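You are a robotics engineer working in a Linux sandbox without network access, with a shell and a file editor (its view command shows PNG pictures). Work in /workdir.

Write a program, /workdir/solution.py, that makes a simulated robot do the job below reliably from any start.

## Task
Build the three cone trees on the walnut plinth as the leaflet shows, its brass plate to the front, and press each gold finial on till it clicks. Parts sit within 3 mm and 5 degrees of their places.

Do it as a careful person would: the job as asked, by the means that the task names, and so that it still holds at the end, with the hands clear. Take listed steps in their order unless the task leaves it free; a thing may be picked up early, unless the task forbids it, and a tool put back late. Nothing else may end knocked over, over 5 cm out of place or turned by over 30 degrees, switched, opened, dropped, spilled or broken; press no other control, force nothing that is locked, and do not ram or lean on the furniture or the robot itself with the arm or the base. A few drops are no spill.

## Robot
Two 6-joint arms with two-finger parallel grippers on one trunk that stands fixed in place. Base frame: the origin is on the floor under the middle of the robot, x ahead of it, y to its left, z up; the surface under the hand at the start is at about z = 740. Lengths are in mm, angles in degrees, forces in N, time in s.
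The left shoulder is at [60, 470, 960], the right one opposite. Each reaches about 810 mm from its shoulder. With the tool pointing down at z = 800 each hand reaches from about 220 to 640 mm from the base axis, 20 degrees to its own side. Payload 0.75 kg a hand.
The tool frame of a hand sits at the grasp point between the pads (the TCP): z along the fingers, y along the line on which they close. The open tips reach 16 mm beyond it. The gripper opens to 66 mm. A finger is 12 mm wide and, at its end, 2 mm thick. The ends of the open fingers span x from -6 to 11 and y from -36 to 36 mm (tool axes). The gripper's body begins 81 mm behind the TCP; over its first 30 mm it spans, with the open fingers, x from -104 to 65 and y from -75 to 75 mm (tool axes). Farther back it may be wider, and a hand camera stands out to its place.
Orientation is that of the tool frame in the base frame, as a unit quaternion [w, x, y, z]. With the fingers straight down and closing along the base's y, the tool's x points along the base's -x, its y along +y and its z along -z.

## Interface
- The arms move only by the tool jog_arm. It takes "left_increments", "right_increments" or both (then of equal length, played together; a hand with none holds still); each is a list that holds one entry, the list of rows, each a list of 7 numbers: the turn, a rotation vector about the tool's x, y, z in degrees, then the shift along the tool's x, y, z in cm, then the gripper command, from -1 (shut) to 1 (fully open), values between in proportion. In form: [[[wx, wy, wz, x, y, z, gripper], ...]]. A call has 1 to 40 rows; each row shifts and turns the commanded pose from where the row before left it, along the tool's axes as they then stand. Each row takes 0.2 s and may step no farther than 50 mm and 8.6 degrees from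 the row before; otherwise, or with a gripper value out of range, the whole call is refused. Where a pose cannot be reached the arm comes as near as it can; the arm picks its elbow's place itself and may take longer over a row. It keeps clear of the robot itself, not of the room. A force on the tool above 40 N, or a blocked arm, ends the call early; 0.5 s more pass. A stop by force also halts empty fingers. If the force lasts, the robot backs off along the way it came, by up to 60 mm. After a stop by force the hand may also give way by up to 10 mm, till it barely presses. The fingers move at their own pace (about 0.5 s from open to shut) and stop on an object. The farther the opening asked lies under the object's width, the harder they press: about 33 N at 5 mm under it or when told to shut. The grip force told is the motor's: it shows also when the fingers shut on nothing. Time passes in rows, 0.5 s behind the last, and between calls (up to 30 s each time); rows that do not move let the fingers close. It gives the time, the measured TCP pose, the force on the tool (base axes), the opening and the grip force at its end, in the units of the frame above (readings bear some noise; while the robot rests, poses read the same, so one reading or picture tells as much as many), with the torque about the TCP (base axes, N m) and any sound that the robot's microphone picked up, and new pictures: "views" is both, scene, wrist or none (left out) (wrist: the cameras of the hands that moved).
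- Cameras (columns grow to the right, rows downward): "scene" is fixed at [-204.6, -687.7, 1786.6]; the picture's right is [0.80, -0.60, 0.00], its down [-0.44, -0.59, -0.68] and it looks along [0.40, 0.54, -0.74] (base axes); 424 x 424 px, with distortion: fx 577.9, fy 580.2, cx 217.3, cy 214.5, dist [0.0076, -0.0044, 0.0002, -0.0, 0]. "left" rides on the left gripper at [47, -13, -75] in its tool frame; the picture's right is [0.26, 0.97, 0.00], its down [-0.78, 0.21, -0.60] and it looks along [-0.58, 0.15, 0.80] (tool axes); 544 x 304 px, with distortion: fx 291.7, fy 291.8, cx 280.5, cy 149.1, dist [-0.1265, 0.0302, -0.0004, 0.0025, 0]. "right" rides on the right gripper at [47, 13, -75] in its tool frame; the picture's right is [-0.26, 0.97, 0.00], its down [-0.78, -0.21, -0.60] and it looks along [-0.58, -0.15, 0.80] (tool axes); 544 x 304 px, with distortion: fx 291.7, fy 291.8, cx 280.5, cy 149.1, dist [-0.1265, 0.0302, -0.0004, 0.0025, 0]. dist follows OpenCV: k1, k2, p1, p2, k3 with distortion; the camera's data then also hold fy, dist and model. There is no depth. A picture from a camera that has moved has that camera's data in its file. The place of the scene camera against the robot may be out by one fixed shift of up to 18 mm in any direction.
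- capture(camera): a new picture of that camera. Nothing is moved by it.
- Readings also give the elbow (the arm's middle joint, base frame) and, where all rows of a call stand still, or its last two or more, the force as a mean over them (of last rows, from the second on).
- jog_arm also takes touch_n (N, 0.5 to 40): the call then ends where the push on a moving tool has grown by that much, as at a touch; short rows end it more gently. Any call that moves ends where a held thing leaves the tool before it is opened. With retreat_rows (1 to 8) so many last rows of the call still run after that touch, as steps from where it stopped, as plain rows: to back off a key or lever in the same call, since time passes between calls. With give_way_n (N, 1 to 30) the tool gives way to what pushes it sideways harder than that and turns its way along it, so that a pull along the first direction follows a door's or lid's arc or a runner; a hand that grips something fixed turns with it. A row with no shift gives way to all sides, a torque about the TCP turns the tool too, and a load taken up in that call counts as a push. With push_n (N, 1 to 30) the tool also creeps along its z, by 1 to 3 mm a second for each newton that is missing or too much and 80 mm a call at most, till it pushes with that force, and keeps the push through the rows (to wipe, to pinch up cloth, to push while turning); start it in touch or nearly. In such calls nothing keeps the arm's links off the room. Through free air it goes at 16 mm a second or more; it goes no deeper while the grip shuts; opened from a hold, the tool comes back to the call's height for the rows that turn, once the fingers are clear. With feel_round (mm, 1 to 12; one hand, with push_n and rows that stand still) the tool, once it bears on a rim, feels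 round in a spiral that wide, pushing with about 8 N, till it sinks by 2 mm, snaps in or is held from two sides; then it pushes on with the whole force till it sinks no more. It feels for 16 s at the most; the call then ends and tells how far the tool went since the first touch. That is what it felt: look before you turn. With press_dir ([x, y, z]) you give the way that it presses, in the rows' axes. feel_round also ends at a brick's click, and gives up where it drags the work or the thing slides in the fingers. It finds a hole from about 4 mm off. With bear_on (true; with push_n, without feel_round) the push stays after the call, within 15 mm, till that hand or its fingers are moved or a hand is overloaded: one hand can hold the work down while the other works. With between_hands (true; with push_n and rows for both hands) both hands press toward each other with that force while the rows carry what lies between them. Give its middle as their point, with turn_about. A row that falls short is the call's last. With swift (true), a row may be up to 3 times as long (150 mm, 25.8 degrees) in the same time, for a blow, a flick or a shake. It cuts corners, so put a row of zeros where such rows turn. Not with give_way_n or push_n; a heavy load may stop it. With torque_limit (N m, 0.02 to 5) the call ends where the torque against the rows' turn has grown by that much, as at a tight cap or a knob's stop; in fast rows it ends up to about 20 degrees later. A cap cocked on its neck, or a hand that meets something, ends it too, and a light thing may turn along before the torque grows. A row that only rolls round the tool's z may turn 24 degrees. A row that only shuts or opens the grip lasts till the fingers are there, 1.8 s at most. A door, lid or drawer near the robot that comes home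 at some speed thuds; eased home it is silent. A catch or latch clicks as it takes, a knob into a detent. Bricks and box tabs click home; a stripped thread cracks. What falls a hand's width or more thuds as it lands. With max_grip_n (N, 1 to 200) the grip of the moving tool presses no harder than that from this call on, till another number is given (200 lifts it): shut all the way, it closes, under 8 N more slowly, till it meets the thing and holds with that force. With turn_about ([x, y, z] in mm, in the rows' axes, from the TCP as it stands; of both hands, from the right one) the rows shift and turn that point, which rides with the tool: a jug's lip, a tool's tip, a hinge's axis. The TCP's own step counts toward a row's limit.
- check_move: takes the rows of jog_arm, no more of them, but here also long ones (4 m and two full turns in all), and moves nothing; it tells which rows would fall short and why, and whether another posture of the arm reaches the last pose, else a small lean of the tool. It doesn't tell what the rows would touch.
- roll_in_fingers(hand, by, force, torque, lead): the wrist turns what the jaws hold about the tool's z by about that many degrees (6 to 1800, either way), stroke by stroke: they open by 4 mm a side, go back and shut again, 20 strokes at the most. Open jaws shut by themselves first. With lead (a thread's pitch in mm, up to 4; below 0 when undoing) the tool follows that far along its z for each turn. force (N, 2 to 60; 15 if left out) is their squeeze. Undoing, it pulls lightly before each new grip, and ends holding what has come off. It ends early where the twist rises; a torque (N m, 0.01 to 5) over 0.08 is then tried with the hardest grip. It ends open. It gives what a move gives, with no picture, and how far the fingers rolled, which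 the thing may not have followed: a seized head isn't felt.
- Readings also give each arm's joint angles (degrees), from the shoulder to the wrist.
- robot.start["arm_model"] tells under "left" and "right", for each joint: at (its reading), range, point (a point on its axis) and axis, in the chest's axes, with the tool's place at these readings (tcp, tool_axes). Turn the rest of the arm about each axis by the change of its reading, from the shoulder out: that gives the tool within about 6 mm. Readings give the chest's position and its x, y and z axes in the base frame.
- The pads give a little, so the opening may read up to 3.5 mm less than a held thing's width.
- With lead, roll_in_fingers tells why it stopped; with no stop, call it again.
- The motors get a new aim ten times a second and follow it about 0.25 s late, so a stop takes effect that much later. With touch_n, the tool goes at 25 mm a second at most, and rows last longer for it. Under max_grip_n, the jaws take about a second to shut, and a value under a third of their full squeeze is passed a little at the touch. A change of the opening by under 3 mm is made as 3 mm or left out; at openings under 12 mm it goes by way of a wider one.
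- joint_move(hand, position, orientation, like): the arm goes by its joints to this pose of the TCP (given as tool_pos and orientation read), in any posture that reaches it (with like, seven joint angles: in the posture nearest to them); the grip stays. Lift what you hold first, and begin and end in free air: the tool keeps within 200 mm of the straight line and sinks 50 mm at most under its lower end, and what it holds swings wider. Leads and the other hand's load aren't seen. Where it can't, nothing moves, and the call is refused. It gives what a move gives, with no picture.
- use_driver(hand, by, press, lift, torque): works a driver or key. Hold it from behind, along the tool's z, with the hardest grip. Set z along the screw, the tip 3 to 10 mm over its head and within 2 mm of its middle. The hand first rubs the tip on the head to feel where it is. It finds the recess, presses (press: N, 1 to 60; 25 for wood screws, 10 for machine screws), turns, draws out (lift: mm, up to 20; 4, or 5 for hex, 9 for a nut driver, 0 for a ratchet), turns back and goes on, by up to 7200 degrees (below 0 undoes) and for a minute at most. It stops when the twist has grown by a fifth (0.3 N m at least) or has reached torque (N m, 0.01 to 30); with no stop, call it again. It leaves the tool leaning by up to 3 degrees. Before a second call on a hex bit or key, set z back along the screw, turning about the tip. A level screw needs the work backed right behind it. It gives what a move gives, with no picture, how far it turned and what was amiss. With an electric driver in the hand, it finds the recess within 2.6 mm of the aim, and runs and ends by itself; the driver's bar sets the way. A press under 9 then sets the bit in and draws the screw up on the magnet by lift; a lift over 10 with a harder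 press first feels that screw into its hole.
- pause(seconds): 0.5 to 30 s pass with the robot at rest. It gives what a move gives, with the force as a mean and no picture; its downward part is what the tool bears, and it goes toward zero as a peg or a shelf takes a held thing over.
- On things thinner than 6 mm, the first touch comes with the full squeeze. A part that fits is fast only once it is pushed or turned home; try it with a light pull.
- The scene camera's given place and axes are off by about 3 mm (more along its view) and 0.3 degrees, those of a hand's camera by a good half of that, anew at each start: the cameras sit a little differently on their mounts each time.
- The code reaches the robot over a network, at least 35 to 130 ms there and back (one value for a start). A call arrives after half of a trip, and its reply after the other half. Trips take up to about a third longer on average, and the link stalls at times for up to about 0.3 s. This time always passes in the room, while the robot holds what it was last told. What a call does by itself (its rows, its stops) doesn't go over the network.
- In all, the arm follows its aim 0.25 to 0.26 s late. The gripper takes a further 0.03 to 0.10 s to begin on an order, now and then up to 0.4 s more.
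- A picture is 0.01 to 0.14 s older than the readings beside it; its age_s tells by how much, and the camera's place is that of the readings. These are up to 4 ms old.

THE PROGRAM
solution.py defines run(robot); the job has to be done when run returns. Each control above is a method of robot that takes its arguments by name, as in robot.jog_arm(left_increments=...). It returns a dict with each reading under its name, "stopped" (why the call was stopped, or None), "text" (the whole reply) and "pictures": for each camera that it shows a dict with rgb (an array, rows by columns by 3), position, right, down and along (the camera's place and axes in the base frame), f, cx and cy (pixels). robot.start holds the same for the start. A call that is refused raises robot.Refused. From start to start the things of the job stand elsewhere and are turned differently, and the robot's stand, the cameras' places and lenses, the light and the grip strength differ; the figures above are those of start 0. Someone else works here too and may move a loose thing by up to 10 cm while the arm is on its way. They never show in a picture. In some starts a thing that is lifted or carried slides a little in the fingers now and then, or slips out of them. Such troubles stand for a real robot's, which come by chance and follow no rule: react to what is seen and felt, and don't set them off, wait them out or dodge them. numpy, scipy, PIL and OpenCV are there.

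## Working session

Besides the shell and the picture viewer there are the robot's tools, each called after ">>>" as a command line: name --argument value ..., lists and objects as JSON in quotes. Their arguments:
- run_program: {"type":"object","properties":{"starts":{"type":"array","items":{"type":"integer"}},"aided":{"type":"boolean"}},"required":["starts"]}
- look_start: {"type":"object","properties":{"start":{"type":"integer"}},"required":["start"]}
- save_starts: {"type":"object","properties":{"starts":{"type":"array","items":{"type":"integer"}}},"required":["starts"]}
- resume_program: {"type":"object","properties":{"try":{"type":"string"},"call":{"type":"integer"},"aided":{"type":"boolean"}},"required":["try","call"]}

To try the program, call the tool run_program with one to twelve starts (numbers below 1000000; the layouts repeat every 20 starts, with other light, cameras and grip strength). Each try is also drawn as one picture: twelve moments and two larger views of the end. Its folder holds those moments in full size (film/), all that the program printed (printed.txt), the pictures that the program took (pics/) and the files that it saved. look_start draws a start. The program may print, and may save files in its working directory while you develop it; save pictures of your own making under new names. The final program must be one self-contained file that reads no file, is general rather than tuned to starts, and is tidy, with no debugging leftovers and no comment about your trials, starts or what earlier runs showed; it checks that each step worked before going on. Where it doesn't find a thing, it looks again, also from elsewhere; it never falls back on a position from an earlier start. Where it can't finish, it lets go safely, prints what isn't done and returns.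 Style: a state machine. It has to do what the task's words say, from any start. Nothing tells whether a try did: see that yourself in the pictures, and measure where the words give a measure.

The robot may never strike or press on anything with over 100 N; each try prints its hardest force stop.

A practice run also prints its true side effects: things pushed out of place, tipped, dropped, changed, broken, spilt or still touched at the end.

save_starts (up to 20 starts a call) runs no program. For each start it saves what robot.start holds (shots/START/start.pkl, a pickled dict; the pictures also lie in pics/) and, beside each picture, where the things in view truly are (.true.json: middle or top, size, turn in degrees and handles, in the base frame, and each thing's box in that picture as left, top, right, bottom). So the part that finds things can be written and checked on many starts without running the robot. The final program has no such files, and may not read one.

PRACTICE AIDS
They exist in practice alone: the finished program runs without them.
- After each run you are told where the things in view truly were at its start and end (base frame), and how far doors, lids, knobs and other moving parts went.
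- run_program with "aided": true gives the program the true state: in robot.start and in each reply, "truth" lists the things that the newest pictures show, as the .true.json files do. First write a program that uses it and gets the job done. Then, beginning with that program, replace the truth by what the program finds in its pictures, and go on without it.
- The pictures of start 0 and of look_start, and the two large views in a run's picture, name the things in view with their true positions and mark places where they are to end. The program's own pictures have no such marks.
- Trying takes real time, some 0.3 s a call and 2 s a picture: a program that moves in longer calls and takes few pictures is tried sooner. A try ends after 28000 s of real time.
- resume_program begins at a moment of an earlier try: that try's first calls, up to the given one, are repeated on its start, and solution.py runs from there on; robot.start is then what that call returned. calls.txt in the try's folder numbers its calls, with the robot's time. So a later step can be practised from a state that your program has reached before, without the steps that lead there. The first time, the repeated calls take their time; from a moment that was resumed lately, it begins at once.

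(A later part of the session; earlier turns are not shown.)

>>> run_program --starts '[640000,640023,640044,640066,640088,640109,640130,640151,640174,640195,640217,640238]'

```text
start 640000: the program ran to its end; ended at 1216 s after 946 calls; force stops 0; side effects: none; picture: runs/056_start640000/film.png
truly, at the start (base frame, mm): medium rod middle [490.0, -80.0, 832.0], turned -90.0 degrees; medium disc middle [240.0, 235.0, 756.0], turned -90.0 degrees; striped tree cone middle [347.0, -242.0, 796.0], turned -167.0 degrees; daisy collar middle [484.0, 386.0, 756.0], turned -136.0 degrees; long rod middle [490.0, 60.0, 842.0], turned -90.0 degrees; wooden spool middle [538.0, 3.0, 763.0], turned 129.0 degrees; large disc middle [481.0, 213.0, 756.0], turned -5.0 degrees; paisley tree cone middle [474.0, -256.0, 806.0], turned -156.0 degrees; daisy collar middle [271.0, 354.0, 756.0], turned -15.0 degrees; short rod middle [490.0, -10.0, 822.0], turned -90.0 degrees; wooden spool middle [246.0, -101.0, 763.0], turned 162.0 degrees; small disc middle [392.0, 371.0, 756.0], turned 144.0 degrees; brocade tree cone middle [240.0, -265.0, 786.0], turned 50.0 degrees; daisy collar middle [288.0, 438.0, 756.0], turned -47.0 degrees; gold finial middle [436.0, -368.0, 757.0], turned 123.0 degrees; gold finial middle [355.0, -380.0, 761.0], turned -90.0 degrees
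truly, at the end (base frame, mm): wooden spool middle [354.0, -116.0, 791.0], turned -111.0 degrees; striped tree cone middle [353.0, 95.0, 861.0], turned -64.0 degrees; daisy collar middle [353.0, -10.0, 883.0], turned 112.0 degrees; large disc middle [354.0, -11.0, 818.0], turned -83.0 degrees; paisley tree cone middle [353.0, -10.0, 871.0], turned -107.0 degrees; daisy collar middle [353.0, 95.0, 863.0], turned -110.0 degrees; wooden spool middle [354.0, -10.0, 791.0], turned -102.0 degrees; small disc middle [354.0, -116.0, 818.0], turned 37.0 degrees; brocade tree cone middle [353.0, -115.0, 851.0], turned 95.0 degrees; daisy collar middle [353.0, -115.0, 843.0], turned 152.0 degrees; gold finial middle [354.0, 95.0, 928.0], turned 86.0 degrees; gold finial middle [354.0, -115.0, 908.0], turned 6.0 degrees; gold finial middle [354.0, -10.0, 948.0], turned 55.0 degrees

start 640023: the program ran to its end; ended at 1330 s after 946 calls; force stops 0; side effects: none; picture: runs/056_start640023/film.png
truly, at the start (base frame, mm): medium rod middle [590.0, -80.0, 832.0], turned -90.0 degrees; wooden spool middle [598.0, 172.0, 763.0], turned 2.0 degrees; medium disc middle [340.0, 235.0, 756.0], turned -90.0 degrees; striped tree cone middle [455.0, -265.0, 796.0], turned -90.0 degrees; daisy collar middle [555.0, 360.0, 756.0], turned -90.0 degrees; long rod middle [590.0, 60.0, 842.0], turned -90.0 degrees; wooden spool middle [373.0, 168.0, 763.0], turned 89.0 degrees; large disc middle [606.0, 250.0, 756.0], turned 75.0 degrees; paisley tree cone middle [578.0, -285.0, 806.0], turned 120.0 degrees; daisy collar middle [466.0, 390.0, 756.0], turned -45.0 degrees; short rod middle [590.0, -10.0, 822.0], turned -90.0 degrees; wooden spool middle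 [504.0, 193.0, 763.0], turned 157.0 degrees; small disc middle [473.0, 267.0, 756.0], turned -73.0 degrees; brocade tree cone middle [364.0, -281.0, 786.0], turned -2.0 degrees; daisy collar middle [369.0, 333.0, 756.0], turned -2.0 degrees; gold finial middle [545.0, -380.0, 761.0], turned -90.0 degrees
truly, at the end (base frame, mm): wooden spool middle [452.0, 95.0, 791.0], turned 0.0 degrees; medium disc middle [453.0, 95.0, 818.0], turned -158.0 degrees; striped tree cone middle [453.0, 97.0, 861.0], turned 48.0 degrees; daisy collar middle [453.0, -9.0, 883.0], turned -160.0 degrees; wooden spool middle [452.0, -9.0, 791.0], turned 28.0 degrees; large disc middle [453.0, -10.0, 818.0], turned 40.0 degrees; paisley tree cone middle [453.0, -9.0, 871.0], turned 174.0 degrees; daisy collar middle [452.0, -115.0, 843.0], turned -164.0 degrees; wooden spool middle [453.0, -114.0, 791.0], turned -107.0 degrees; small disc middle [453.0, -115.0, 818.0], turned -165.0 degrees; brocade tree cone middle [452.0, -115.0, 851.0], turned 52.0 degrees; daisy collar middle [453.0, 97.0, 863.0], turned -31.0 degrees; gold finial middle [453.0, -10.0, 948.0], turned -21.0 degrees; gold finial middle [454.0, 96.0, 928.0], turned 144.0 degrees; gold finial middle [453.0, -114.0, 908.0], turned 2.0 degrees
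trouble: no room to put the spool in its place
trouble: no room to put the spool in its place

start 640044: the program ran to its end; ended at 1470 s after 1047 calls; force stops 0; side effects: none; picture: runs/056_start640044/film.png
truly, at the start (base frame, mm): medium rod middle [540.0, -30.0, 832.0], turned -90.0 degrees; wooden spool middle [298.0, 120.0, 763.0], turned -2.0 degrees; medium disc middle [290.0, 285.0, 756.0], turned -90.0 degrees; striped tree cone middle [405.0, -215.0, 796.0], turned -90.0 degrees; daisy collar middle [513.0, 451.0, 756.0], turned 31.0 degrees; long rod middle [540.0, 110.0, 842.0], turned -90.0 degrees; wooden spool middle [280.0, 70.0, 763.0], turned -90.0 degrees; large disc middle [567.0, 291.0, 756.0], turned 47.0 degrees; paisley tree cone middle [543.0, -242.0, 806.0], turned 84.0 degrees; daisy collar middle [422.0, 427.0, 756.0], turned 89.0 degrees; short rod middle [540.0, 40.0, 822.0], turned -90.0 degrees; wooden spool middle [301.0, -122.0, 763.0], turned -45.0 degrees; small disc middle [406.0, 326.0, 756.0], turned -5.0 degrees; brocade tree cone middle [290.0, -215.0, 786.0], turned 50.0 degrees; daisy collar middle [305.0, 410.0, 756.0], turned -90.0 degrees; gold finial middle [495.0, -330.0, 761.0], turned -90.0 degrees
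truly, at the end (base frame, mm): wooden spool middle [404.0, 40.0, 791.0], turned -15.0 degrees; medium disc middle [405.0, 145.0, 818.0], turned -43.0 degrees; striped tree cone middle [404.0, 144.0, 861.0], turned 156.0 degrees; daisy collar middle [404.0, 41.0, 883.0], turned 24.0 degrees; wooden spool middle [403.0, -65.0, 791.0], turned -95.0 degrees; large disc middle [404.0, 40.0, 818.0], turned 118.0 degrees; paisley tree cone middle [404.0, 41.0, 871.0], turned 79.0 degrees; daisy collar middle [404.0, 144.0, 863.0], turned 82.0 degrees; wooden spool middle [405.0, 145.0, 791.0], turned -69.0 degrees; small disc middle [403.0, -65.0, 818.0], turned 19.0 degrees; brocade tree cone middle [402.0, -64.0, 851.0], turned 14.0 degrees; daisy collar middle [402.0, -64.0, 843.0], turned -41.0 degrees; gold finial middle [404.0, 40.0, 948.0], turned -93.0 degrees; gold finial middle [405.0, 145.0, 928.0], turned 144.0 degrees; gold finial middle [403.0, -65.0, 908.0], turned -126.0 degrees
trouble: no room to put the spool in its place
trouble: no room to put the spool in its place
trouble: no room to put the spool in its place
trouble: the paisley cone was not seen where it had been

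start 640066: the program ran to its end; ended at 1751 s after 1061 calls; force stops 0; side effects: none; picture: runs/056_start640066/film.png
truly, at the start (base frame, mm): medium rod middle [540.0, -80.0, 832.0], turned -90.0 degrees; wooden spool middle [280.0, 90.0, 763.0], turned -90.0 degrees; medium disc middle [290.0, 235.0, 756.0], turned -90.0 degrees; striped tree cone middle [405.0, -265.0, 796.0], turned -90.0 degrees; daisy collar middle [473.0, 381.0, 756.0], turned 92.0 degrees; long rod middle [540.0, 60.0, 842.0], turned -90.0 degrees; wooden spool middle [523.0, -137.0, 763.0], turned -9.0 degrees; large disc middle [555.0, 226.0, 756.0], turned -166.0 degrees; paisley tree cone middle [525.0, -265.0, 806.0], turned -20.0 degrees; daisy collar middle [393.0, 419.0, 756.0], turned 45.0 degrees; short rod middle [540.0, -10.0, 822.0], turned -90.0 degrees; wooden spool middle [505.0, -56.0, 763.0], turned 89.0 degrees; small disc middle [443.0, 215.0, 756.0], turned -99.0 degrees; brocade tree cone middle [290.0, -265.0, 786.0], turned 50.0 degrees; daisy collar middle [305.0, 360.0, 756.0], turned -90.0 degrees; gold finial middle [495.0, -380.0, 761.0], turned -90.0 degrees
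truly, at the end (base frame, mm): medium disc middle [290.0, 235.0, 756.0], turned -90.0 degrees; striped tree cone middle [405.0, -265.0, 796.0], turned -90.0 degrees; daisy collar middle [473.0, 381.0, 756.0], turned 92.0 degrees; wooden spool middle [407.0, 93.0, 791.0], turned -45.0 degrees; large disc middle [555.0, 226.0, 756.0], turned -166.0 degrees; paisley tree cone middle [525.0, -265.0, 806.0], turned -20.0 degrees; daisy collar middle [393.0, 419.0, 756.0], turned 45.0 degrees; short rod middle [408.0, -116.0, 828.0], turned -85.0 degrees; wooden spool middle [504.0, 1.0, 763.0], turned 97.0 degrees; small disc middle [443.0, 215.0, 756.0], turned -99.0 degrees; brocade tree cone middle [290.0, -265.0, 786.0], turned 50.0 degrees; daisy collar middle [305.0, 360.0, 756.0], turned -90.0 degrees; gold finial middle [495.0, -380.0, 761.0], turned -90.0 degrees; gold finial middle [397.0, -392.0, 757.0], turned 159.0 degrees; gold finial middle [315.0, -380.0, 761.0], turned -90.0 degrees
trouble: the spool was not seen where it had been
trouble: no spool can be reached
trouble: no spool can be reached
trouble: no spool can be reached
trouble: no spool can be reached
trouble: no spool can be reached
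trouble: no spool can be reached
trouble: no spool can be reached
trouble: no spool can be reached
trouble: no spool can be reached
trouble: no spool can be reached
trouble: no spool can be reached
trouble: no spool can be reached
trouble: no spool can be reached
trouble: no spool can be reached
trouble: no spool can be reached
trouble: no spool can be reached
not done: the right tree lacks spool, small disc, brocade cone, collar, finial
not done: the middle tree lacks large disc, paisley cone, collar, finial
not done: the left tree lacks medium disc, striped cone, collar, finial

start 640088: the program ran to its end; ended at 1245 s after 979 calls; force stops 0; side effects: none; picture: runs/056_start640088/film.png
truly, at the start (base frame, mm): medium rod middle [490.0, -80.0, 832.0], turned -90.0 degrees; wooden spool middle [448.0, 13.0, 763.0], turned 95.0 degrees; medium disc middle [240.0, 235.0, 756.0], turned -90.0 degrees; striped tree cone middle [359.0, -245.0, 796.0], turned 129.0 degrees; daisy collar middle [459.0, 401.0, 756.0], turned -84.0 degrees; long rod middle [490.0, 60.0, 842.0], turned -90.0 degrees; wooden spool middle [508.0, -146.0, 763.0], turned 153.0 degrees; large disc middle [519.0, 250.0, 756.0], turned -40.0 degrees; paisley tree cone middle [475.0, -265.0, 806.0], turned -20.0 degrees; daisy collar middle [311.0, 324.0, 756.0], turned -155.0 degrees; short rod middle [490.0, -10.0, 822.0], turned -90.0 degrees; wooden spool middle [230.0, -50.0, 763.0], turned -90.0 degrees; small disc middle [356.0, 209.0, 756.0], turned -107.0 degrees; brocade tree cone middle [259.0, -252.0, 786.0], turned -175.0 degrees; daisy collar middle [359.0, 446.0, 755.0], turned -39.0 degrees; gold finial middle [445.0, -380.0, 761.0], turned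 -90.0 degrees
truly, at the end (base frame, mm): wooden spool middle [353.0, -12.0, 791.0], turned 77.0 degrees; medium disc middle [353.0, 93.0, 818.0], turned -29.0 degrees; striped tree cone middle [353.0, 93.0, 861.0], turned 69.0 degrees; daisy collar middle [353.0, -12.0, 883.0], turned -115.0 degrees; wooden spool middle [354.0, -118.0, 791.0], turned -146.0 degrees; large disc middle [353.0, -12.0, 818.0], turned 41.0 degrees; paisley tree cone middle [353.0, -12.0, 871.0], turned -14.0 degrees; daisy collar middle [353.0, 93.0, 863.0], turned -122.0 degrees; wooden spool middle [354.0, 93.0, 791.0], turned 167.0 degrees; brocade tree cone middle [354.0, -118.0, 851.0], turned 131.0 degrees; daisy collar middle [354.0, -118.0, 843.0], turned -178.0 degrees; gold finial middle [354.0, -117.0, 908.0], turned -90.0 degrees; gold finial middle [354.0, -12.0, 948.0], turned -167.0 degrees

start 640109: the program ran to its end; ended at 1683 s after 1200 calls; force stops 0; side effects: none; picture: runs/056_start640109/film.png
truly, at the start (base frame, mm): medium rod middle [540.0, 20.0, 832.0], turned -90.0 degrees; wooden spool middle [317.0, 225.0, 763.0], turned 140.0 degrees; medium disc middle [290.0, 335.0, 756.0], turned -90.0 degrees; striped tree cone middle [385.0, -176.0, 796.0], turned -1.0 degrees; daisy collar middle [554.0, 523.0, 756.0], turned -172.0 degrees; long rod middle [540.0, 160.0, 842.0], turned -90.0 degrees; wooden spool middle [544.0, 247.0, 763.0], turned 28.0 degrees; large disc middle [512.0, 408.0, 756.0], turned 12.0 degrees; paisley tree cone middle [525.0, -165.0, 806.0], turned -20.0 degrees; daisy collar middle [374.0, 436.0, 756.0], turned -179.0 degrees; short rod middle [540.0, 90.0, 822.0], turned -90.0 degrees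; wooden spool middle [301.0, -76.0, 763.0], turned 168.0 degrees; small disc middle [399.0, 349.0, 756.0], turned -157.0 degrees; brocade tree cone middle [290.0, -165.0, 786.0], turned 50.0 degrees; daisy collar middle [451.0, 527.0, 756.0], turned 172.0 degrees; gold finial middle [495.0, -280.0, 761.0], turned -90.0 degrees
truly, at the end (base frame, mm): medium disc middle [406.0, 195.0, 818.0], turned -37.0 degrees; striped tree cone middle [407.0, 194.0, 861.0], turned -49.0 degrees; daisy collar middle [404.0, -14.0, 843.0], turned 152.0 degrees; wooden spool middle [406.0, -15.0, 791.0], turned 21.0 degrees; large disc middle [406.0, 90.0, 818.0], turned 96.0 degrees; paisley tree cone middle [405.0, 89.0, 871.0], turned 88.0 degrees; daisy collar middle [407.0, 194.0, 863.0], turned -118.0 degrees; wooden spool middle [406.0, 195.0, 791.0], turned 148.0 degrees; small disc middle [405.0, -15.0, 818.0], turned -123.0 degrees; brocade tree cone middle [404.0, -14.0, 851.0], turned 50.0 degrees; daisy collar middle [405.0, 89.0, 883.0], turned 62.0 degrees; gold finial middle [406.0, 90.0, 948.0], turned 27.0 degrees; gold finial middle [405.0, -15.0, 908.0], turned -8.0 degrees; gold finial middle [406.0, 195.0, 928.0], turned 81.0 degrees
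trouble: the spool has turned in the fingers
trouble: no room to put the spool in its place
trouble: the finial was not seen where it had been
trouble: the finial was not seen where it had been

start 640130: the program ran to its end; ended at 1279 s after 1022 calls; force stops 0; side effects: none; picture: runs/056_start640130/film.png
truly, at the start (base frame, mm): medium rod middle [540.0, -30.0, 832.0], turned -90.0 degrees; medium disc middle [290.0, 285.0, 756.0], turned -90.0 degrees; striped tree cone middle [405.0, -215.0, 796.0], turned -90.0 degrees; daisy collar middle [520.0, 377.0, 756.0], turned 20.0 degrees; long rod middle [540.0, 110.0, 842.0], turned -90.0 degrees; wooden spool middle [301.0, 165.0, 763.0], turned 30.0 degrees; large disc middle [499.0, 282.0, 756.0], turned -167.0 degrees; paisley tree cone middle [525.0, -215.0, 806.0], turned -20.0 degrees; daisy collar middle [431.0, 434.0, 756.0], turned 26.0 degrees; short rod middle [540.0, 40.0, 822.0], turned -90.0 degrees; wooden spool middle [569.0, -113.0, 763.0], turned -141.0 degrees; small disc middle [391.0, 330.0, 756.0], turned -173.0 degrees; brocade tree cone middle [290.0, -215.0, 786.0], turned 50.0 degrees; daisy collar middle [305.0, 410.0, 756.0], turned -90.0 degrees; gold finial middle [495.0, -330.0, 761.0], turned -90.0 degrees; gold finial middle [405.0, -330.0, 761.0], turned -90.0 degrees
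truly, at the end (base frame, mm): wooden spool middle [403.0, 144.0, 791.0], turned 1.0 degrees; medium disc middle [404.0, 144.0, 818.0], turned 28.0 degrees; striped tree cone middle [404.0, 144.0, 861.0], turned 149.0 degrees; daisy collar middle [403.0, -66.0, 843.0], turned 20.0 degrees; large disc middle [404.0, 39.0, 818.0], turned -83.0 degrees; paisley tree cone middle [403.0, 39.0, 871.0], turned -19.0 degrees; daisy collar middle [404.0, 144.0, 863.0], turned 25.0 degrees; wooden spool middle [404.0, -66.0, 791.0], turned -104.0 degrees; small disc middle [404.0, -66.0, 818.0], turned -147.0 degrees; brocade tree cone middle [403.0, -66.0, 851.0], turned 9.0 degrees; daisy collar middle [403.0, 39.0, 883.0], turned -38.0 degrees; gold finial middle [404.0, 39.0, 948.0], turned -86.0 degrees; gold finial middle [405.0, -66.0, 908.0], turned -126.0 degrees; gold finial middle [404.0, 144.0, 928.0], turned 176.0 degrees
trouble: the medium rod did not go on

start 640151: the program ran to its end; ended at 1375 s after 1053 calls; force stops 0; side effects: none; picture: runs/056_start640151/film.png
truly, at the start (base frame, mm): medium rod middle [490.0, 20.0, 832.0], turned -90.0 degrees; wooden spool middle [451.0, 185.0, 763.0], turned -167.0 degrees; medium disc middle [240.0, 335.0, 756.0], turned -90.0 degrees; striped tree cone middle [355.0, -165.0, 796.0], turned -90.0 degrees; daisy collar middle [455.0, 435.0, 756.0], turned -165.0 degrees; long rod middle [490.0, 160.0, 842.0], turned -90.0 degrees; wooden spool middle [443.0, -14.0, 763.0], turned -94.0 degrees; large disc middle [470.0, 335.0, 756.0], turned -90.0 degrees; paisley tree cone middle [457.0, -152.0, 806.0], turned -63.0 degrees; daisy collar middle [471.0, 545.0, 755.0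], turned -111.0 degrees; short rod middle [490.0, 90.0, 822.0], turned -90.0 degrees; wooden spool middle [264.0, 27.0, 763.0], turned 0.0 degrees; small disc middle [352.0, 379.0, 756.0], turned -145.0 degrees; brocade tree cone middle [240.0, -165.0, 786.0], turned 50.0 degrees; daisy collar middle [254.0, 494.0, 756.0], turned 99.0 degrees; gold finial middle [444.0, -266.0, 757.0], turned -157.0 degrees
truly, at the end (base frame, mm): medium disc middle [355.0, 193.0, 818.0], turned -17.0 degrees; striped tree cone middle [355.0, 193.0, 861.0], turned -36.0 degrees; daisy collar middle [355.0, 193.0, 863.0], turned 160.0 degrees; wooden spool middle [356.0, 193.0, 791.0], turned 42.0 degrees; daisy collar middle [356.0, -17.0, 843.0], turned 160.0 degrees; brocade tree cone middle [356.0, -17.0, 851.0], turned 60.0 degrees; gold finial middle [356.0, -17.0, 908.0], turned -13.0 degrees; gold finial middle [356.0, 88.0, 948.0], turned 170.0 degrees
trouble: the fingers missed the small disc
trouble: the medium disc has turned in the fingers

start 640174: the program ran to its end; ended at 1268 s after 960 calls; force stops 0; side effects: none; picture: runs/056_start640174/film.png
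truly, at the start (base frame, mm): medium rod middle [490.0, -80.0, 832.0], turned -90.0 degrees; wooden spool middle [230.0, 90.0, 763.0], turned -90.0 degrees; medium disc middle [240.0, 235.0, 756.0], turned -90.0 degrees; striped tree cone middle [355.0, -265.0, 796.0], turned -90.0 degrees; long rod middle [490.0, 60.0, 842.0], turned -90.0 degrees; wooden spool middle [440.0, -43.0, 763.0], turned 93.0 degrees; large disc middle [521.0, 257.0, 756.0], turned -129.0 degrees; paisley tree cone middle [463.0, -256.0, 806.0], turned 1.0 degrees; daisy collar middle [362.0, 423.0, 756.0], turned 155.0 degrees; short rod middle [490.0, -10.0, 822.0], turned -90.0 degrees; wooden spool middle [260.0, 161.0, 763.0], turned -28.0 degrees; small disc middle [359.0, 219.0, 756.0], turned 95.0 degrees; brocade tree cone middle [240.0, -265.0, 786.0], turned 50.0 degrees; daisy collar middle [267.0, 401.0, 756.0], turned 120.0 degrees; gold finial middle [445.0, -380.0, 761.0], turned -90.0 degrees; gold finial middle [355.0, -380.0, 761.0], turned -90.0 degrees
truly, at the end (base frame, mm): striped tree cone middle [354.0, 96.0, 861.0], turned -143.0 degrees; daisy collar middle [355.0, -9.0, 883.0], turned 37.0 degrees; large disc middle [354.0, -10.0, 818.0], turned 152.0 degrees; paisley tree cone middle [355.0, -9.0, 871.0], turned 7.0 degrees; daisy collar middle [354.0, 96.0, 863.0], turned 67.0 degrees; small disc middle [354.0, -115.0, 818.0], turned 38.0 degrees; brocade tree cone middle [353.0, -114.0, 851.0], turned 9.0 degrees; daisy collar middle [353.0, -114.0, 843.0], turned -30.0 degrees; gold finial middle [354.0, -10.0, 948.0], turned -94.0 degrees; gold finial middle [354.0, -115.0, 908.0], turned -131.0 degrees; gold finial middle [355.0, 95.0, 928.0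], turned -162.0 degrees

start 640195: the program ran to its end; ended at 1381 s after 1039 calls; force stops 0; side effects: none; picture: runs/056_start640195/film.png
truly, at the start (base frame, mm): medium rod middle [540.0, -30.0, 832.0], turned -90.0 degrees; wooden spool middle [323.0, 129.0, 763.0], turned 0.0 degrees; medium disc middle [290.0, 285.0, 756.0], turned -90.0 degrees; striped tree cone middle [406.0, -226.0, 796.0], turned -99.0 degrees; daisy collar middle [540.0, 365.0, 756.0], turned -133.0 degrees; long rod middle [540.0, 110.0, 842.0], turned -90.0 degrees; wooden spool middle [280.0, 70.0, 763.0], turned -90.0 degrees; large disc middle [523.0, 258.0, 756.0], turned -117.0 degrees; paisley tree cone middle [537.0, -238.0, 806.0], turned 38.0 degrees; daisy collar middle [433.0, 477.0, 756.0], turned 19.0 degrees; short rod middle [540.0, 40.0, 822.0], turned -90.0 degrees; wooden spool middle [316.0, -69.0, 763.0], turned 38.0 degrees; small disc middle [414.0, 315.0, 756.0], turned -98.0 degrees; brocade tree cone middle [290.0, -215.0, 786.0], turned 50.0 degrees; daisy collar middle [337.0, 456.0, 756.0], turned -7.0 degrees; gold finial middle [495.0, -330.0, 761.0], turned -90.0 degrees
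truly, at the end (base frame, mm): medium disc middle [405.0, 143.0, 818.0], turned -144.0 degrees; striped tree cone middle [405.0, 142.0, 861.0], turned 141.0 degrees; daisy collar middle [405.0, -67.0, 843.0], turned 140.0 degrees; wooden spool middle [406.0, -67.0, 791.0], turned -89.0 degrees; paisley tree cone middle [404.0, 37.0, 871.0], turned 39.0 degrees; daisy collar middle [404.0, 37.0, 883.0], turned -84.0 degrees; wooden spool middle [405.0, 143.0, 791.0], turned 93.0 degrees; brocade tree cone middle [405.0, -67.0, 851.0], turned 2.0 degrees; daisy collar middle [405.0, 142.0, 863.0], turned -93.0 degrees; gold finial middle [405.0, 38.0, 948.0], turned -91.0 degrees; gold finial middle [405.0, -67.0, 908.0], turned -118.0 degrees
trouble: the fingers missed the medium disc

start 640217: the program ran to its end; ended at 1463 s after 1018 calls; force stops 0; side effects: none; picture: runs/056_start640217/film.png
truly, at the start (base frame, mm): medium rod middle [490.0, -80.0, 832.0], turned -90.0 degrees; wooden spool middle [258.0, 80.0, 763.0], turned -2.0 degrees; medium disc middle [266.0, 207.0, 756.0], turned 93.0 degrees; striped tree cone middle [353.0, -285.0, 796.0], turned 127.0 degrees; daisy collar middle [305.0, 310.0, 756.0], turned -127.0 degrees; long rod middle [490.0, 60.0, 842.0], turned -90.0 degrees; wooden spool middle [460.0, 103.0, 763.0], turned -153.0 degrees; large disc middle [472.0, 214.0, 756.0], turned -34.0 degrees; paisley tree cone middle [480.0, -291.0, 806.0], turned -121.0 degrees; daisy collar middle [277.0, 431.0, 756.0], turned -77.0 degrees; short rod middle [490.0, -10.0, 822.0], turned -90.0 degrees; wooden spool middle [251.0, -115.0, 763.0], turned 160.0 degrees; small disc middle [459.0, 445.0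, 755.0], turned 124.0 degrees; brocade tree cone middle [240.0, -265.0, 786.0], turned 50.0 degrees; daisy collar middle [366.0, 222.0, 756.0], turned 7.0 degrees; gold finial middle [445.0, -380.0, 761.0], turned -90.0 degrees
truly, at the end (base frame, mm): medium disc middle [354.0, 93.0, 818.0], turned 133.0 degrees; striped tree cone middle [356.0, 93.0, 861.0], turned -126.0 degrees; daisy collar middle [356.0, 93.0, 863.0], turned -165.0 degrees; large disc middle [355.0, -12.0, 818.0], turned -118.0 degrees; paisley tree cone middle [354.0, -12.0, 871.0], turned -55.0 degrees; daisy collar middle [354.0, -117.0, 843.0], turned 151.0 degrees; small disc middle [354.0, -117.0, 818.0], turned -5.0 degrees; brocade tree cone middle [354.0, -117.0, 851.0], turned 100.0 degrees; daisy collar middle [354.0, -12.0, 883.0], turned -89.0 degrees; gold finial middle [354.0, -116.0, 908.0], turned -7.0 degrees; gold finial middle [354.0, 94.0, 928.0], turned 132.0 degrees; gold finial middle [355.0, -11.0, 948.0], turned 126.0 degrees
trouble: the brocade cone was not seen where it had been

start 640238: the program ran to its end; ended at 1266 s after 906 calls; force stops 0; side effects: none; picture: runs/056_start640238/film.png
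truly, at the start (base frame, mm): medium rod middle [540.0, -180.0, 832.0], turned -90.0 degrees; wooden spool middle [298.0, -12.0, 763.0], turned -123.0 degrees; medium disc middle [290.0, 135.0, 756.0], turned -90.0 degrees; striped tree cone middle [390.0, -354.0, 796.0], turned 175.0 degrees; daisy collar middle [512.0, 317.0, 756.0], turned 101.0 degrees; long rod middle [540.0, -40.0, 842.0], turned -90.0 degrees; wooden spool middle [306.0, -213.0, 763.0], turned -20.0 degrees; large disc middle [535.0, 174.0, 756.0], turned -83.0 degrees; paisley tree cone middle [538.0, -356.0, 806.0], turned -33.0 degrees; daisy collar middle [422.0, 292.0, 756.0], turned -70.0 degrees; short rod middle [540.0, -110.0, 822.0], turned -90.0 degrees; wooden spool middle [280.0, -150.0, 763.0], turned -90.0 degrees; small disc middle [379.0, 178.0, 756.0], turned 127.0 degrees; brocade tree cone middle [290.0, -365.0, 786.0], turned 50.0 degrees; daisy collar middle [328.0, 283.0, 756.0], turned 131.0 degrees; gold finial middle [495.0, -480.0, 761.0], turned -90.0 degrees
truly, at the end (base frame, mm): wooden spool middle [405.0, -215.0, 791.0], turned -158.0 degrees; striped tree cone middle [404.0, -6.0, 861.0], turned -119.0 degrees; wooden spool middle [404.0, -6.0, 791.0], turned 52.0 degrees; large disc middle [404.0, -111.0, 818.0], turned -161.0 degrees; paisley tree cone middle [403.0, -111.0, 871.0], turned 14.0 degrees; daisy collar middle [404.0, -6.0, 863.0], turned -47.0 degrees; wooden spool middle [404.0, -111.0, 791.0], turned -5.0 degrees; small disc middle [405.0, -215.0, 818.0], turned 56.0 degrees; brocade tree cone middle [405.0, -216.0, 851.0], turned 91.0 degrees; daisy collar middle [405.0, -216.0, 843.0], turned 110.0 degrees
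```

```bash
cd /workdir; cat src/60_plan.py; sed -n 1,300p src/55_scene.py
```

```text
# ----------------------------------------------------------------------------- choosing postures

AZIMUTHS = np.arange(-180, 180, 6.0)
LEANS = (35, 25, 45, 55, 70, 90, 18, 10)
STAND_OFF = 65.0
DESCENT = 6.0
HOVER = 17.0
LIFT = 45.0
PAD_MIDDLE = 3.0
SEATING_GAP, LAST_GAP = 5.5, 0.5
LEAN_PLAY = 2.5
# Fingertips that pinch a finial above its widest part can push harder than by friction alone.
PINCHED_BALL = np.array([3.5, 0.0, 20.8])
OVER_SPIKE = 22.0


def way_cost(q, gap, least=2.5):
    """Prefers room, and postures away from full stretch and from the joints' limits."""
    q = np.nan_to_num(q)
    excess = [(60 - q[..., 2]) / 22, (32 - q[..., 4]) / 9, (q[..., 4] - 105) / 9, np.abs(q[..., 3]) / 45,
              (np.abs(q[..., 5]) - 60) / 50]
    strain = sum(np.maximum(term, 0) ** 2 for term in excess).max(1)
    return np.where(gap >= least, strain + (np.maximum(12 - gap, 0) / 4) ** 2, np.inf)


def grip_pose(scene, part, rot):
    """Where the tool stands when it grips a part with that rotation, and by how much the floor holds it up."""
    kind = part.kind
    place = part.pose.at(kind.grip) - rot @ [PAD_MIDDLE, 0, kind.depth]
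    halves = np.outer([-1, 1], [kind.width / 2, kind.opening / 2 + 2]).ravel()
    tips = box((-1, 8), halves, (16.5,)) @ np.swapaxes(rot, -1, -2) + place[..., None, :]
    raised = np.maximum((scene.floor_at(tips) - 1.5 - tips[..., 2]).max(-1), 0)
    return place + raised[..., None] * UP, raised


def press_pose(finial, rot):
    return finial.pose.at(BALL) - rot @ PINCHED_BALL


def planned_load(kind, lean):
    """A part as it would sit in the fingers, in the tool's axes."""
    axis = UP @ attitude(0, lean)
    return Part(kind, Pose([PAD_MIDDLE, 0, kind.depth] - kind.grip * axis, axis))


def best_pick(kin, things, scene, part, lean):
    """The cost of the best way to pick a part up, with the tool's rotation and the fingers' opening."""
    kind = part.kind
    rots = frame_of(part.pose.axis) @ attitude(AZIMUTHS, lean)
    places, raised = grip_pose(scene, part, rots)
    ups, backs = np.array([0, 1, 0.6, 0])[:, None] * DESCENT, np.array([0, 0, 0.4, 1])[:, None] * STAND_OFF
    ways = places[:, None] + ups * UP - backs * rots[:, None, :, 2]
    others = [thing for thing in things if thing is not part]
    if not part.stands() and part.bounds()[0][2] > PLINTH_TOP - 8:
        others = [thing for thing in others if thing is not scene.plinth]
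    floor = TABLE_TOP - 3
    lifts = places[:, None] + np.array([[0, 0, 20], [0, 0, LIFT]])
    lifting = Space(kin, others, kind.width).along(rots[:, None], lifts, floor)[1]
    picks = []
    for opening, penalty in ((kind.opening, 0.0), (kind.width + 11, 2.5)):
        q, gap = Space(kin, others, opening).along(rots[:, None], ways, floor)
        own = Space(kin, [part], opening).along(rots[:, None], ways, floor)[1]
        gap = np.where((own > 1.5) & (raised < 6.5), np.minimum(gap, lifting), -1)
        cost = way_cost(q, gap) + (raised / 2.5) ** 2 + penalty
        picks.append((cost.min(), rots[cost.argmin()], opening))
    return min(picks, key=lambda pick: pick[0])


def seating_costs(kin, things, load, seat, entry, rots, least):
    """For some rotations of the tool, the cost of lowering a load from entry into a pose and of drawing back."""
    places = np.linspace(entry + HOVER * UP, seat.foot + 2 * UP, 5) - (rots @ load.pose.foot)[:, None]
    retreat = places[:, -1:] - np.array([[0.3], [0.65], [1]]) * STAND_OFF * rots[:, None, :, 2]
    ways = np.concatenate([places, retreat], 1)
    return way_cost(*Space(kin, things, load.kind.opening).along(rots[:, None], ways, BOARD_TOP - 1), least)


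def best_seating(kin, things, load, seat, entry, least=SEATING_GAP):
    """The cost of the best way to lower a load from entry into a pose, and the tool's rotation."""
    forward = unit(np.cross([0, 1, 0], load.pose.axis))
    upright = np.array([forward, np.cross(load.pose.axis, forward), load.pose.axis])
    rots = frame_of(seat.axis) @ about(2, AZIMUTHS) @ upright
    cost = seating_costs(kin, things, load, seat, entry, rots, least)
    return cost.min(), rots[cost.argmin()]


def best_press(kin, things, finial):
    """The cost of the best way to press a finial home, and the tool's rotation."""
    azimuths, leans = (grid.ravel() for grid in np.meshgrid(AZIMUTHS, np.arange(0, 25, 3)))
    rots = attitude(azimuths, leans)
    ways = press_pose(finial, rots)[:, None] + np.outer([0, OVER_SPIKE], UP)
    others = [thing for thing in things if thing is not finial]
    q, gap = Space(kin, others, finial.kind.opening).along(rots[:, None], ways)
    cost = way_cost(q, gap) + (leans / 9) ** 2 + np.nan_to_num(q[:, 0, 5] / 60) ** 2
    return cost.min(), rots[cost.argmin()]


def vantages(space, eye, marks, near, ignoring, rng):
    """Up to two postures, close to a given one, from which the camera sees the marks from different sides.

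    eye is the camera's view in the tool's axes."""
    swing, lean, reach, u, v = rng.uniform((-65, 0, 100, 0.12, 0.15), (65, 42, 210, 0.88, 0.85), (1200, 5)).T
    across = space.kin.pose(near)[0][:, 1]
    rots = attitude(np.degrees(np.arctan2(-across[0], across[1])) + swing, lean)
    spots = eye.eye + reach[:, None] * eye.rays(np.column_stack([u, v]) * eye.size)
    places = marks[0] - (rots @ spots[..., None])[..., 0]
    seen = eye.sees((marks - places[:, None]) @ rots, 8).mean(1)
    keep = np.flatnonzero(seen > 0.5)
    q, gap = space.along(rots[keep, None], places[keep, None])
    keep, q, gap = keep[gap > 14], q[gap > 14], gap[gap > 14]
    if not len(keep):
        return []
    eyes = places[keep] + rots[keep] @ eye.eye
    lines = marks + np.linspace(0.05, 0.8, 16)[:, None, None, None] * (eyes[:, None] - marks)
    hidden = (gaps(lines, [thing for thing in space.things if thing not in ignoring]) < 1).any(0).mean(1)
    effort = np.linalg.norm((q[:, 0] - near) * JOINT_LEVERS, axis=1)
    cost = 12 * (1 - seen[keep] + hidden) + 0.5 * way_cost(q, gap - 10) + reach[keep] / 100 + effort / 300
    bearings = unit(eyes - marks[0])
    first = cost.argmin()
    apart = np.degrees(np.arccos(np.clip(bearings @ bearings[first], -1, 1)))
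    second = (cost + (np.maximum(40 - apart, 0) / 16) ** 2).argmin()
    return [q[i, 0] for i in dict.fromkeys((second, first))]


# ----------------------------------------------------------------------------- the work place

ROBOT_BODY = [Block((0, 0, 810), (352, 1400, 50)), Block((60, 470, 900), (130, 130, 220)),
              Block((60, -470, 900), (130, 130, 220))]


# How far the rod's tip stands out of a cone that is right down, and how high other parts may sit.
PROTRUSION = 12.5
MOST_HEIGHT = {"rod": 4.0, "spool": 4.0, "disc": 4.0, "cone": 1.6, "collar": 6.0, "finial": 4.5}


def measured(shape, guess, views, spread):
    """The pose of a shape that has to be there, pivoted at its top."""
    pose, support = fit_pose(shape, guess, views, spread, shape.height)
    if support < 0.3:
        raise Trouble("the tree was not seen")
    return pose


def tenon_in(cone, views):
    """The pose of the rod's tip that stands out of a cone, and how well the pictures bear it out."""
    guess = Pose(cone.top() + (PROTRUSION - TENON_LENGTH) * UP)
    return fit_pose(TENON, guess, views, (0.9, 0.9, 1.5, 0.5, 0.5, 0), TENON_LENGTH)


def collar_on(cone, views):
    """The pose of a collar on a cone, by the step in whiteness at its upper rim, and that step's share of the white."""
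    heights = np.arange(-54.0, -8)
    points = cone.top() + (10.5 - cone.kind.taper * heights)[:, None, None] * RING + heights[:, None, None] * UP
    whites, counts = np.zeros(len(heights)), np.zeros(len(heights))
    for view in views:
        seen = view.sees(points) & (RING @ unit((view.eye - cone.top()) * [1, 1, 0]) > 0.5)
        whites += (sample(view.light, view.project(points)).min(-1) * seen).sum(1)
        counts += seen.sum(1)
    whites, counts = (np.convolve(sums, np.ones(10), "valid") for sums in (whites, counts))
    bands, enough = whites / np.maximum(counts, 1), counts > 30
    steps = (bands[:-10] - bands[10:]) * enough[:-10] * enough[10:]
    rim = steps.argmax()
    return Pose(cone.top() + (heights[rim + 10] - COLLAR.height) * UP), steps[rim] / (bands[rim] + 0.01)


def tree_fits(plan, hole, kinds):
    """For each part of a tree, its pose in a survey's pictures and how well they bear it out."""
    fits = []
    for kind in kinds:
        guess = Pose(hole + kind.seat * UP)
        views = nearest_views(plan.views, guess.at(kind.grip), 8)
        if kind.role == "collar":
            fits.append(collar_on(Part(kinds[CONE_STEP], fits[CONE_STEP][0]), views))
        else:
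            fits.append(fit_pose(kind.shape, guess, views, (2.2, 2.2, 0.5, 0.2, 0.2, 0), kind.shape.height))
    return fits


class Scene:
    """What is known of the table: the plinth with its trees, the loose parts and what else stands there."""

    def __init__(self, holes, plan):
        self.trees = [[], [], []]
        self.clicked = set()
        self.place_plinth(np.array(holes[:3]) * [1, 1, 0] + PLINTH_TOP * UP)
        self.take_stock(plan)

    def place_plinth(self, holes):
        self.holes, across = holes, unit(holes[2] - holes[0])
        self.plinth = Block(holes[1] - 14 * UP, (98, 328, 28), np.column_stack([np.cross(across, UP), across, UP]))
        for hole, parts in zip(holes, self.trees):
            for part in parts:
                part.pose = Pose(hole + part.kind.seat * UP)

    def see_trees(self, plan):
        """Finds the plinth afresh, strikes off top parts that are gone, and measures what has play on finished trees."""
        self.place_plinth(find_plinth(plan, self.plinth))
        for tree, parts in enumerate(self.trees):
            fits = tree_fits(plan, self.holes[tree], [step[tree] for step in LEAFLET[:len(parts) + 1]])
            while parts and max(support for _, support in fits[len(parts) - 1:]) < 0.24:
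                parts.pop()
                self.clicked.discard(tree)
            if len(parts) == len(LEAFLET):
                for step in CONE_STEP, FINIAL_STEP:
                    parts[step].pose = fits[step][0]

    def askew(self, limit):
        """The parts, with their trees, that stand farther than that off their holes."""
        return [(tree, part) for tree, parts in enumerate(self.trees) for part in parts
                if np.linalg.norm((part.middle() - self.holes[tree])[:2]) > limit]

    def things(self):
        return [self.plinth, self.rack, self.leaflet] + self.loose + [part for tree in self.trees for part in tree]

    def floor_at(self, points):
        """The height of the table, board or plinth under some points."""
        over_board, over_plinth = (block.beyond(points)[..., :2].max(-1) < 0 for block in (self.board, self.plinth))
        return np.where(over_plinth, PLINTH_TOP, np.where(over_board, BOARD_TOP, TABLE_TOP))

    def step(self):
        """The leaflet's step that is under way."""
        return min(len(parts) for parts in self.trees)

    def wanted(self):
        """The kinds that this step still calls for, by their trees."""
        step = self.step()
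        return {tree: LEAFLET[step][tree] for tree, parts in enumerate(self.trees) if len(parts) == step < len(LEAFLET)}

    def missing(self, role, held=None):
        """The kinds of that role whose parts are not held, built in or known to lie somewhere."""
        kinds = [kind for step in LEAFLET for kind in step if kind.role == role]
        for part in self.things() + [held]:
            same = [kind for kind in kinds if isinstance(part, Part) and kind.name == part.kind.name]
            if same:
                kinds.remove(same[0])
        return kinds

    def take_stock(self, plan, held=None):
        """Finds the loose parts afresh."""
        self.board = find_board(plan)
        self.rack = find_rack(plan, self.plinth)
        self.leaflet = find_leaflet(plan, self.rack)
        self.loose = []
        self.loose += find_rods(plan, self.rack, self.missing("rod", held))
        for role in ("cone", "spool", "disc", "collar", "finial"):
            kinds = self.missing(role, held)
            for name in dict.fromkeys(kind.name for kind in kinds):
                same = [kind for kind in kinds if kind.name == name]
                self.loose += find_upright(plan, same[0], self.board, self.things(), len(same))
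        for role in ("cone", "rod", "spool", "disc", "collar", "finial"):
            for kind in self.missing(role, held):
                self.loose += find_fallen(plan, kind, self.things())

    def way_onto(self, tree):
        """The pose in which a tree's next part belongs, and where its foot meets the tree on the way down."""
        hole, parts = self.holes[tree], self.trees[tree]
        return Pose(hole + LEAFLET[len(parts)][tree].seat * UP), parts[0].top() if parts else hole

    def threaded_on(self, part):
        """The tree that a loose part hangs or stands on, or None."""
        offsets = part.pose.foot - self.holes
        trees = np.flatnonzero(np.hypot(offsets[:, 0], offsets[:, 1]) < 12)
        return int(trees[0]) if len(trees) and part.stands() else None

    def see_top(self, tree, views):
        """Measures, in close views, where the next part meets a tree: its hole, or its rod's tip."""
        parts, spread = self.trees[tree], (2.5, 2.5, 0.8, 0.8, 0.8, 0)
        if not parts:
            self.holes[tree] = measured(HOLE, Pose(self.holes[tree]), views, spread[:3] + (0, 0, 0)).foot
            return
        rod = parts[0]
        if len(parts) > CONE_STEP:
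            cone = parts[CONE_STEP]
            cone.pose = measured(cone.kind.shape, cone.pose, views, spread)
            tenon, support = tenon_in(cone, views)
            top = tenon.at(TENON_LENGTH) if support > 0.3 else cone.top() + PROTRUSION * UP
        else:
            guess = Pose(rod.top() - ROD_TOP.height * rod.pose.axis, rod.pose.axis)
            top = measured(ROD_TOP, guess, views, spread).at(ROD_TOP.height)
        aside = (top - self.holes[tree]) * [1, 1, 0]
        self.holes[tree] += unit(aside) * max(np.linalg.norm(aside) - 4.5, 0)
        axis = unit(top - self.holes[tree] + 11 * UP)
        rod.pose = Pose(top - rod.kind.shape.height * axis, axis)

    def places_on(self, tree, kind):
        """The poses in which a part may have come to rest on a tree: in its place, or caught on the rod's shoulder."""
        seat, entry = self.way_onto(tree)
        return [seat] + [Pose(entry - TENON_LENGTH * UP)] * (kind.role in ("spool", "disc"))

    def see_placed(self, tree, kind, views):
        """The part of that kind, if close views show it on a tree."""
        if kind.role == "collar":
            pose, contrast = collar_on(self.trees[tree][CONE_STEP], views)
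            return Part(kind, pose) if contrast > 0.5 else None
        spread, pivot = ((1, 1, 1, 1, 1, 0), 11) if kind.role == "rod" else ((2, 2, 2.5, 2, 2, 0), kind.grip)
        for guess in self.places_on(tree, kind):
            pose, support = fit_pose(kind.shape, guess, views, spread, pivot)
            if support > 0.33:
                return Part(kind, pose)
        return None

    def sits(self, tree, part, views):
        """Whether a part that was seen on a tree is right down and upright."""
        role = part.kind.role
        height = part.pose.foot[2] - self.way_onto(tree)[0].foot[2]
        if role == "cone":
            tenon, support = tenon_in(part, views)
            height = part.top()[2] + PROTRUSION - tenon.at(TENON_LENGTH)[2] if support > 0.35 else height - 2
        return height < MOST_HEIGHT[role] and angle_between(part.pose.axis, UP) < (12 if role == "finial" else 6)


def gaps(points, things):
    """The distance of points from the nearest of some things, up to FAR."""
    flat = points.reshape(-1, 3)
    x, y, z = np.ascontiguousarray(flat.T)
    gap = np.full(len(flat), FAR)
    for thing in things:
        low, high = thing.bounds()
        near = np.flatnonzero((z < high[2] + FAR) & (y > low[1] - FAR) & (y < high[1] + FAR))
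        near = near[(x[near] > low[0] - FAR) & (x[near] < high[0] + FAR)]
        if len(near):
            gap[near] = np.minimum(gap[near], thing.distance(flat[near]))
    return gap.reshape(points.shape[:-1])


def arm_blocks(kin, q):
    """Boxes round an arm's hand and forearm."""
    elbow, wrist, fore, _ = kin.chain(q)
    rot, pos = kin.pose(q)
    return [Block(pos + rot @ [-22, 0, -115], (180, 150, 264), rot), Block((elbow + wrist) / 2, (100, 100, 400), fore)]


class Space:
    """How much room one hand has among the things, at a given opening and with its load."""

    def __init__(self, kin, things, opening, load=None):
        self.kin, self.things = kin, things
        self.fingers, self.body = gripper_points(round(opening), kin.side)
        if load is not None:
            self.fingers = np.vstack([self.fingers, load.surface()])
        self.solids = gripper_solids(round(opening), kin.side)
        self.rods = [np.linspace(thing.pose.foot, thing.top(), 25) for thing in things
                     if isinstance(thing, Part) and thing.kind.role == "rod"]

    def measure(self, q):
        """For each posture the least gap to any thing, and the lowest point of fingers and load."""
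        rot, pos = self.kin.pose(q)
        elbow, wrist, _, _ = self.kin.chain(q)
        fingers, body = (points @ np.swapaxes(rot, 1, 2) + pos[:, None] for points in (self.fingers, self.body))
        forearm = wrist[:, None] + np.linspace(0, 0.8, 7)[:, None] * (elbow - wrist)[:, None]
        forearm = (forearm[:, :, None] + 45 * np.vstack([np.eye(3), -np.eye(3)])).reshape(len(q), -1, 3)
        gap = gaps(np.concatenate([fingers, body, forearm], 1), self.things).min(1)
        for rod in self.rods:  # A rod is thin enough to pass between the gripper's points.
            spine = (rod - pos[:, None]) @ rot
            gap[np.min([solid.distance(spine) for solid in self.solids], (0, 2)) < 3] = 0
        return np.minimum(gap, body[..., 2].min(1) - BOARD_TOP), fingers[..., 2].min(1)

    def room(self, q):
        gap, lowest = self.measure(q)
        return np.minimum(gap, lowest - BOARD_TOP)

    def along(self, rots, places, floor=BOARD_TOP + 1):
        """For ways of tool poses (way, pose), the joint angles and each way's least gap; -1 if barred."""
        q = self.kin.joints(rots, places)
        fine = ((q > JOINT_LOW + 3) & (q < JOINT_HIGH - 3)).all((1, 2))
        least = np.full(len(q), -1.0)
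        if fine.any():
            gap, lowest = (v.reshape(-1, q.shape[1]).min(1) for v in self.measure(q[fine].reshape(-1, 6)))
            least[fine] = np.where(lowest > floor, gap, -1)
        return q, least

    def route(self, start, goal, margin):
        """Corners of a free way in joint space, or None."""
        ends = np.array([start, goal])
        rots, places = self.kin.pose(ends)
        slack = np.minimum(self.room(ends), margin) - 1.5
        nodes = [ends, self.high_postures()]
        for rot, pos in zip(rots, places):
            inward = unit((self.kin.shoulder - pos) * [1, 1, 0])
            shifts = [up * UP + back * way for up in (0, 50, 110, 190, 270) for way in (-rot[:, 2], inward)
                      for back in (0, 60, 140)]
            nodes.append(self.kin.joints(rot, pos + np.unique(shifts, axis=0)))
        nodes = np.vstack(nodes)
        nodes = np.vstack([ends, nodes[2:][~np.isnan(nodes[2:]).any(1)]])

        def free(q):
            reach = np.linalg.norm(self.kin.pose(q)[1][:, None] - places, axis=-1)
            return self.room(q) >= np.minimum((slack + 0.1 * reach).min(1), margin)

        nodes = nodes[free(nodes) | (np.arange(len(nodes)) < 2)]
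        cost = np.linalg.norm((nodes[:, None] - nodes) * JOINT_LEVERS, axis=-1) + 25
        checked = set()
        for _ in range(250):
            before = dijkstra(cost, indices=1, return_predecessors=True)[1]
            if before[0] < 0:
                return None
            path = [0]
            while path[-1] != 1:
                path.append(before[path[-1]])
            for a, b in zip(path, path[1:]):
                if (a, b) not in checked:
                    t = np.linspace(0, 1, int(cost[a, b] / 12) + 2)[1:-1, None]
                    if not free(nodes[a] + t * (nodes[b] - nodes[a])).all():
                        cost[a, b] = cost[b, a] = 0
                        break
                    checked.add((a, b))
            else:
                return nodes[path[1:]]
        return None

    def high_postures(self):
        azimuth, lean, x, y, z = np.random.default_rng(0).uniform(
            (-30, -10, 230, -480, 1000), (100, 50, 500, 60, 1150), (90, 5)).T
        side = self.kin.side
        return self.kin.joints(attitude(side * azimuth, lean), np.column_stack([x, side * y, z]))
```

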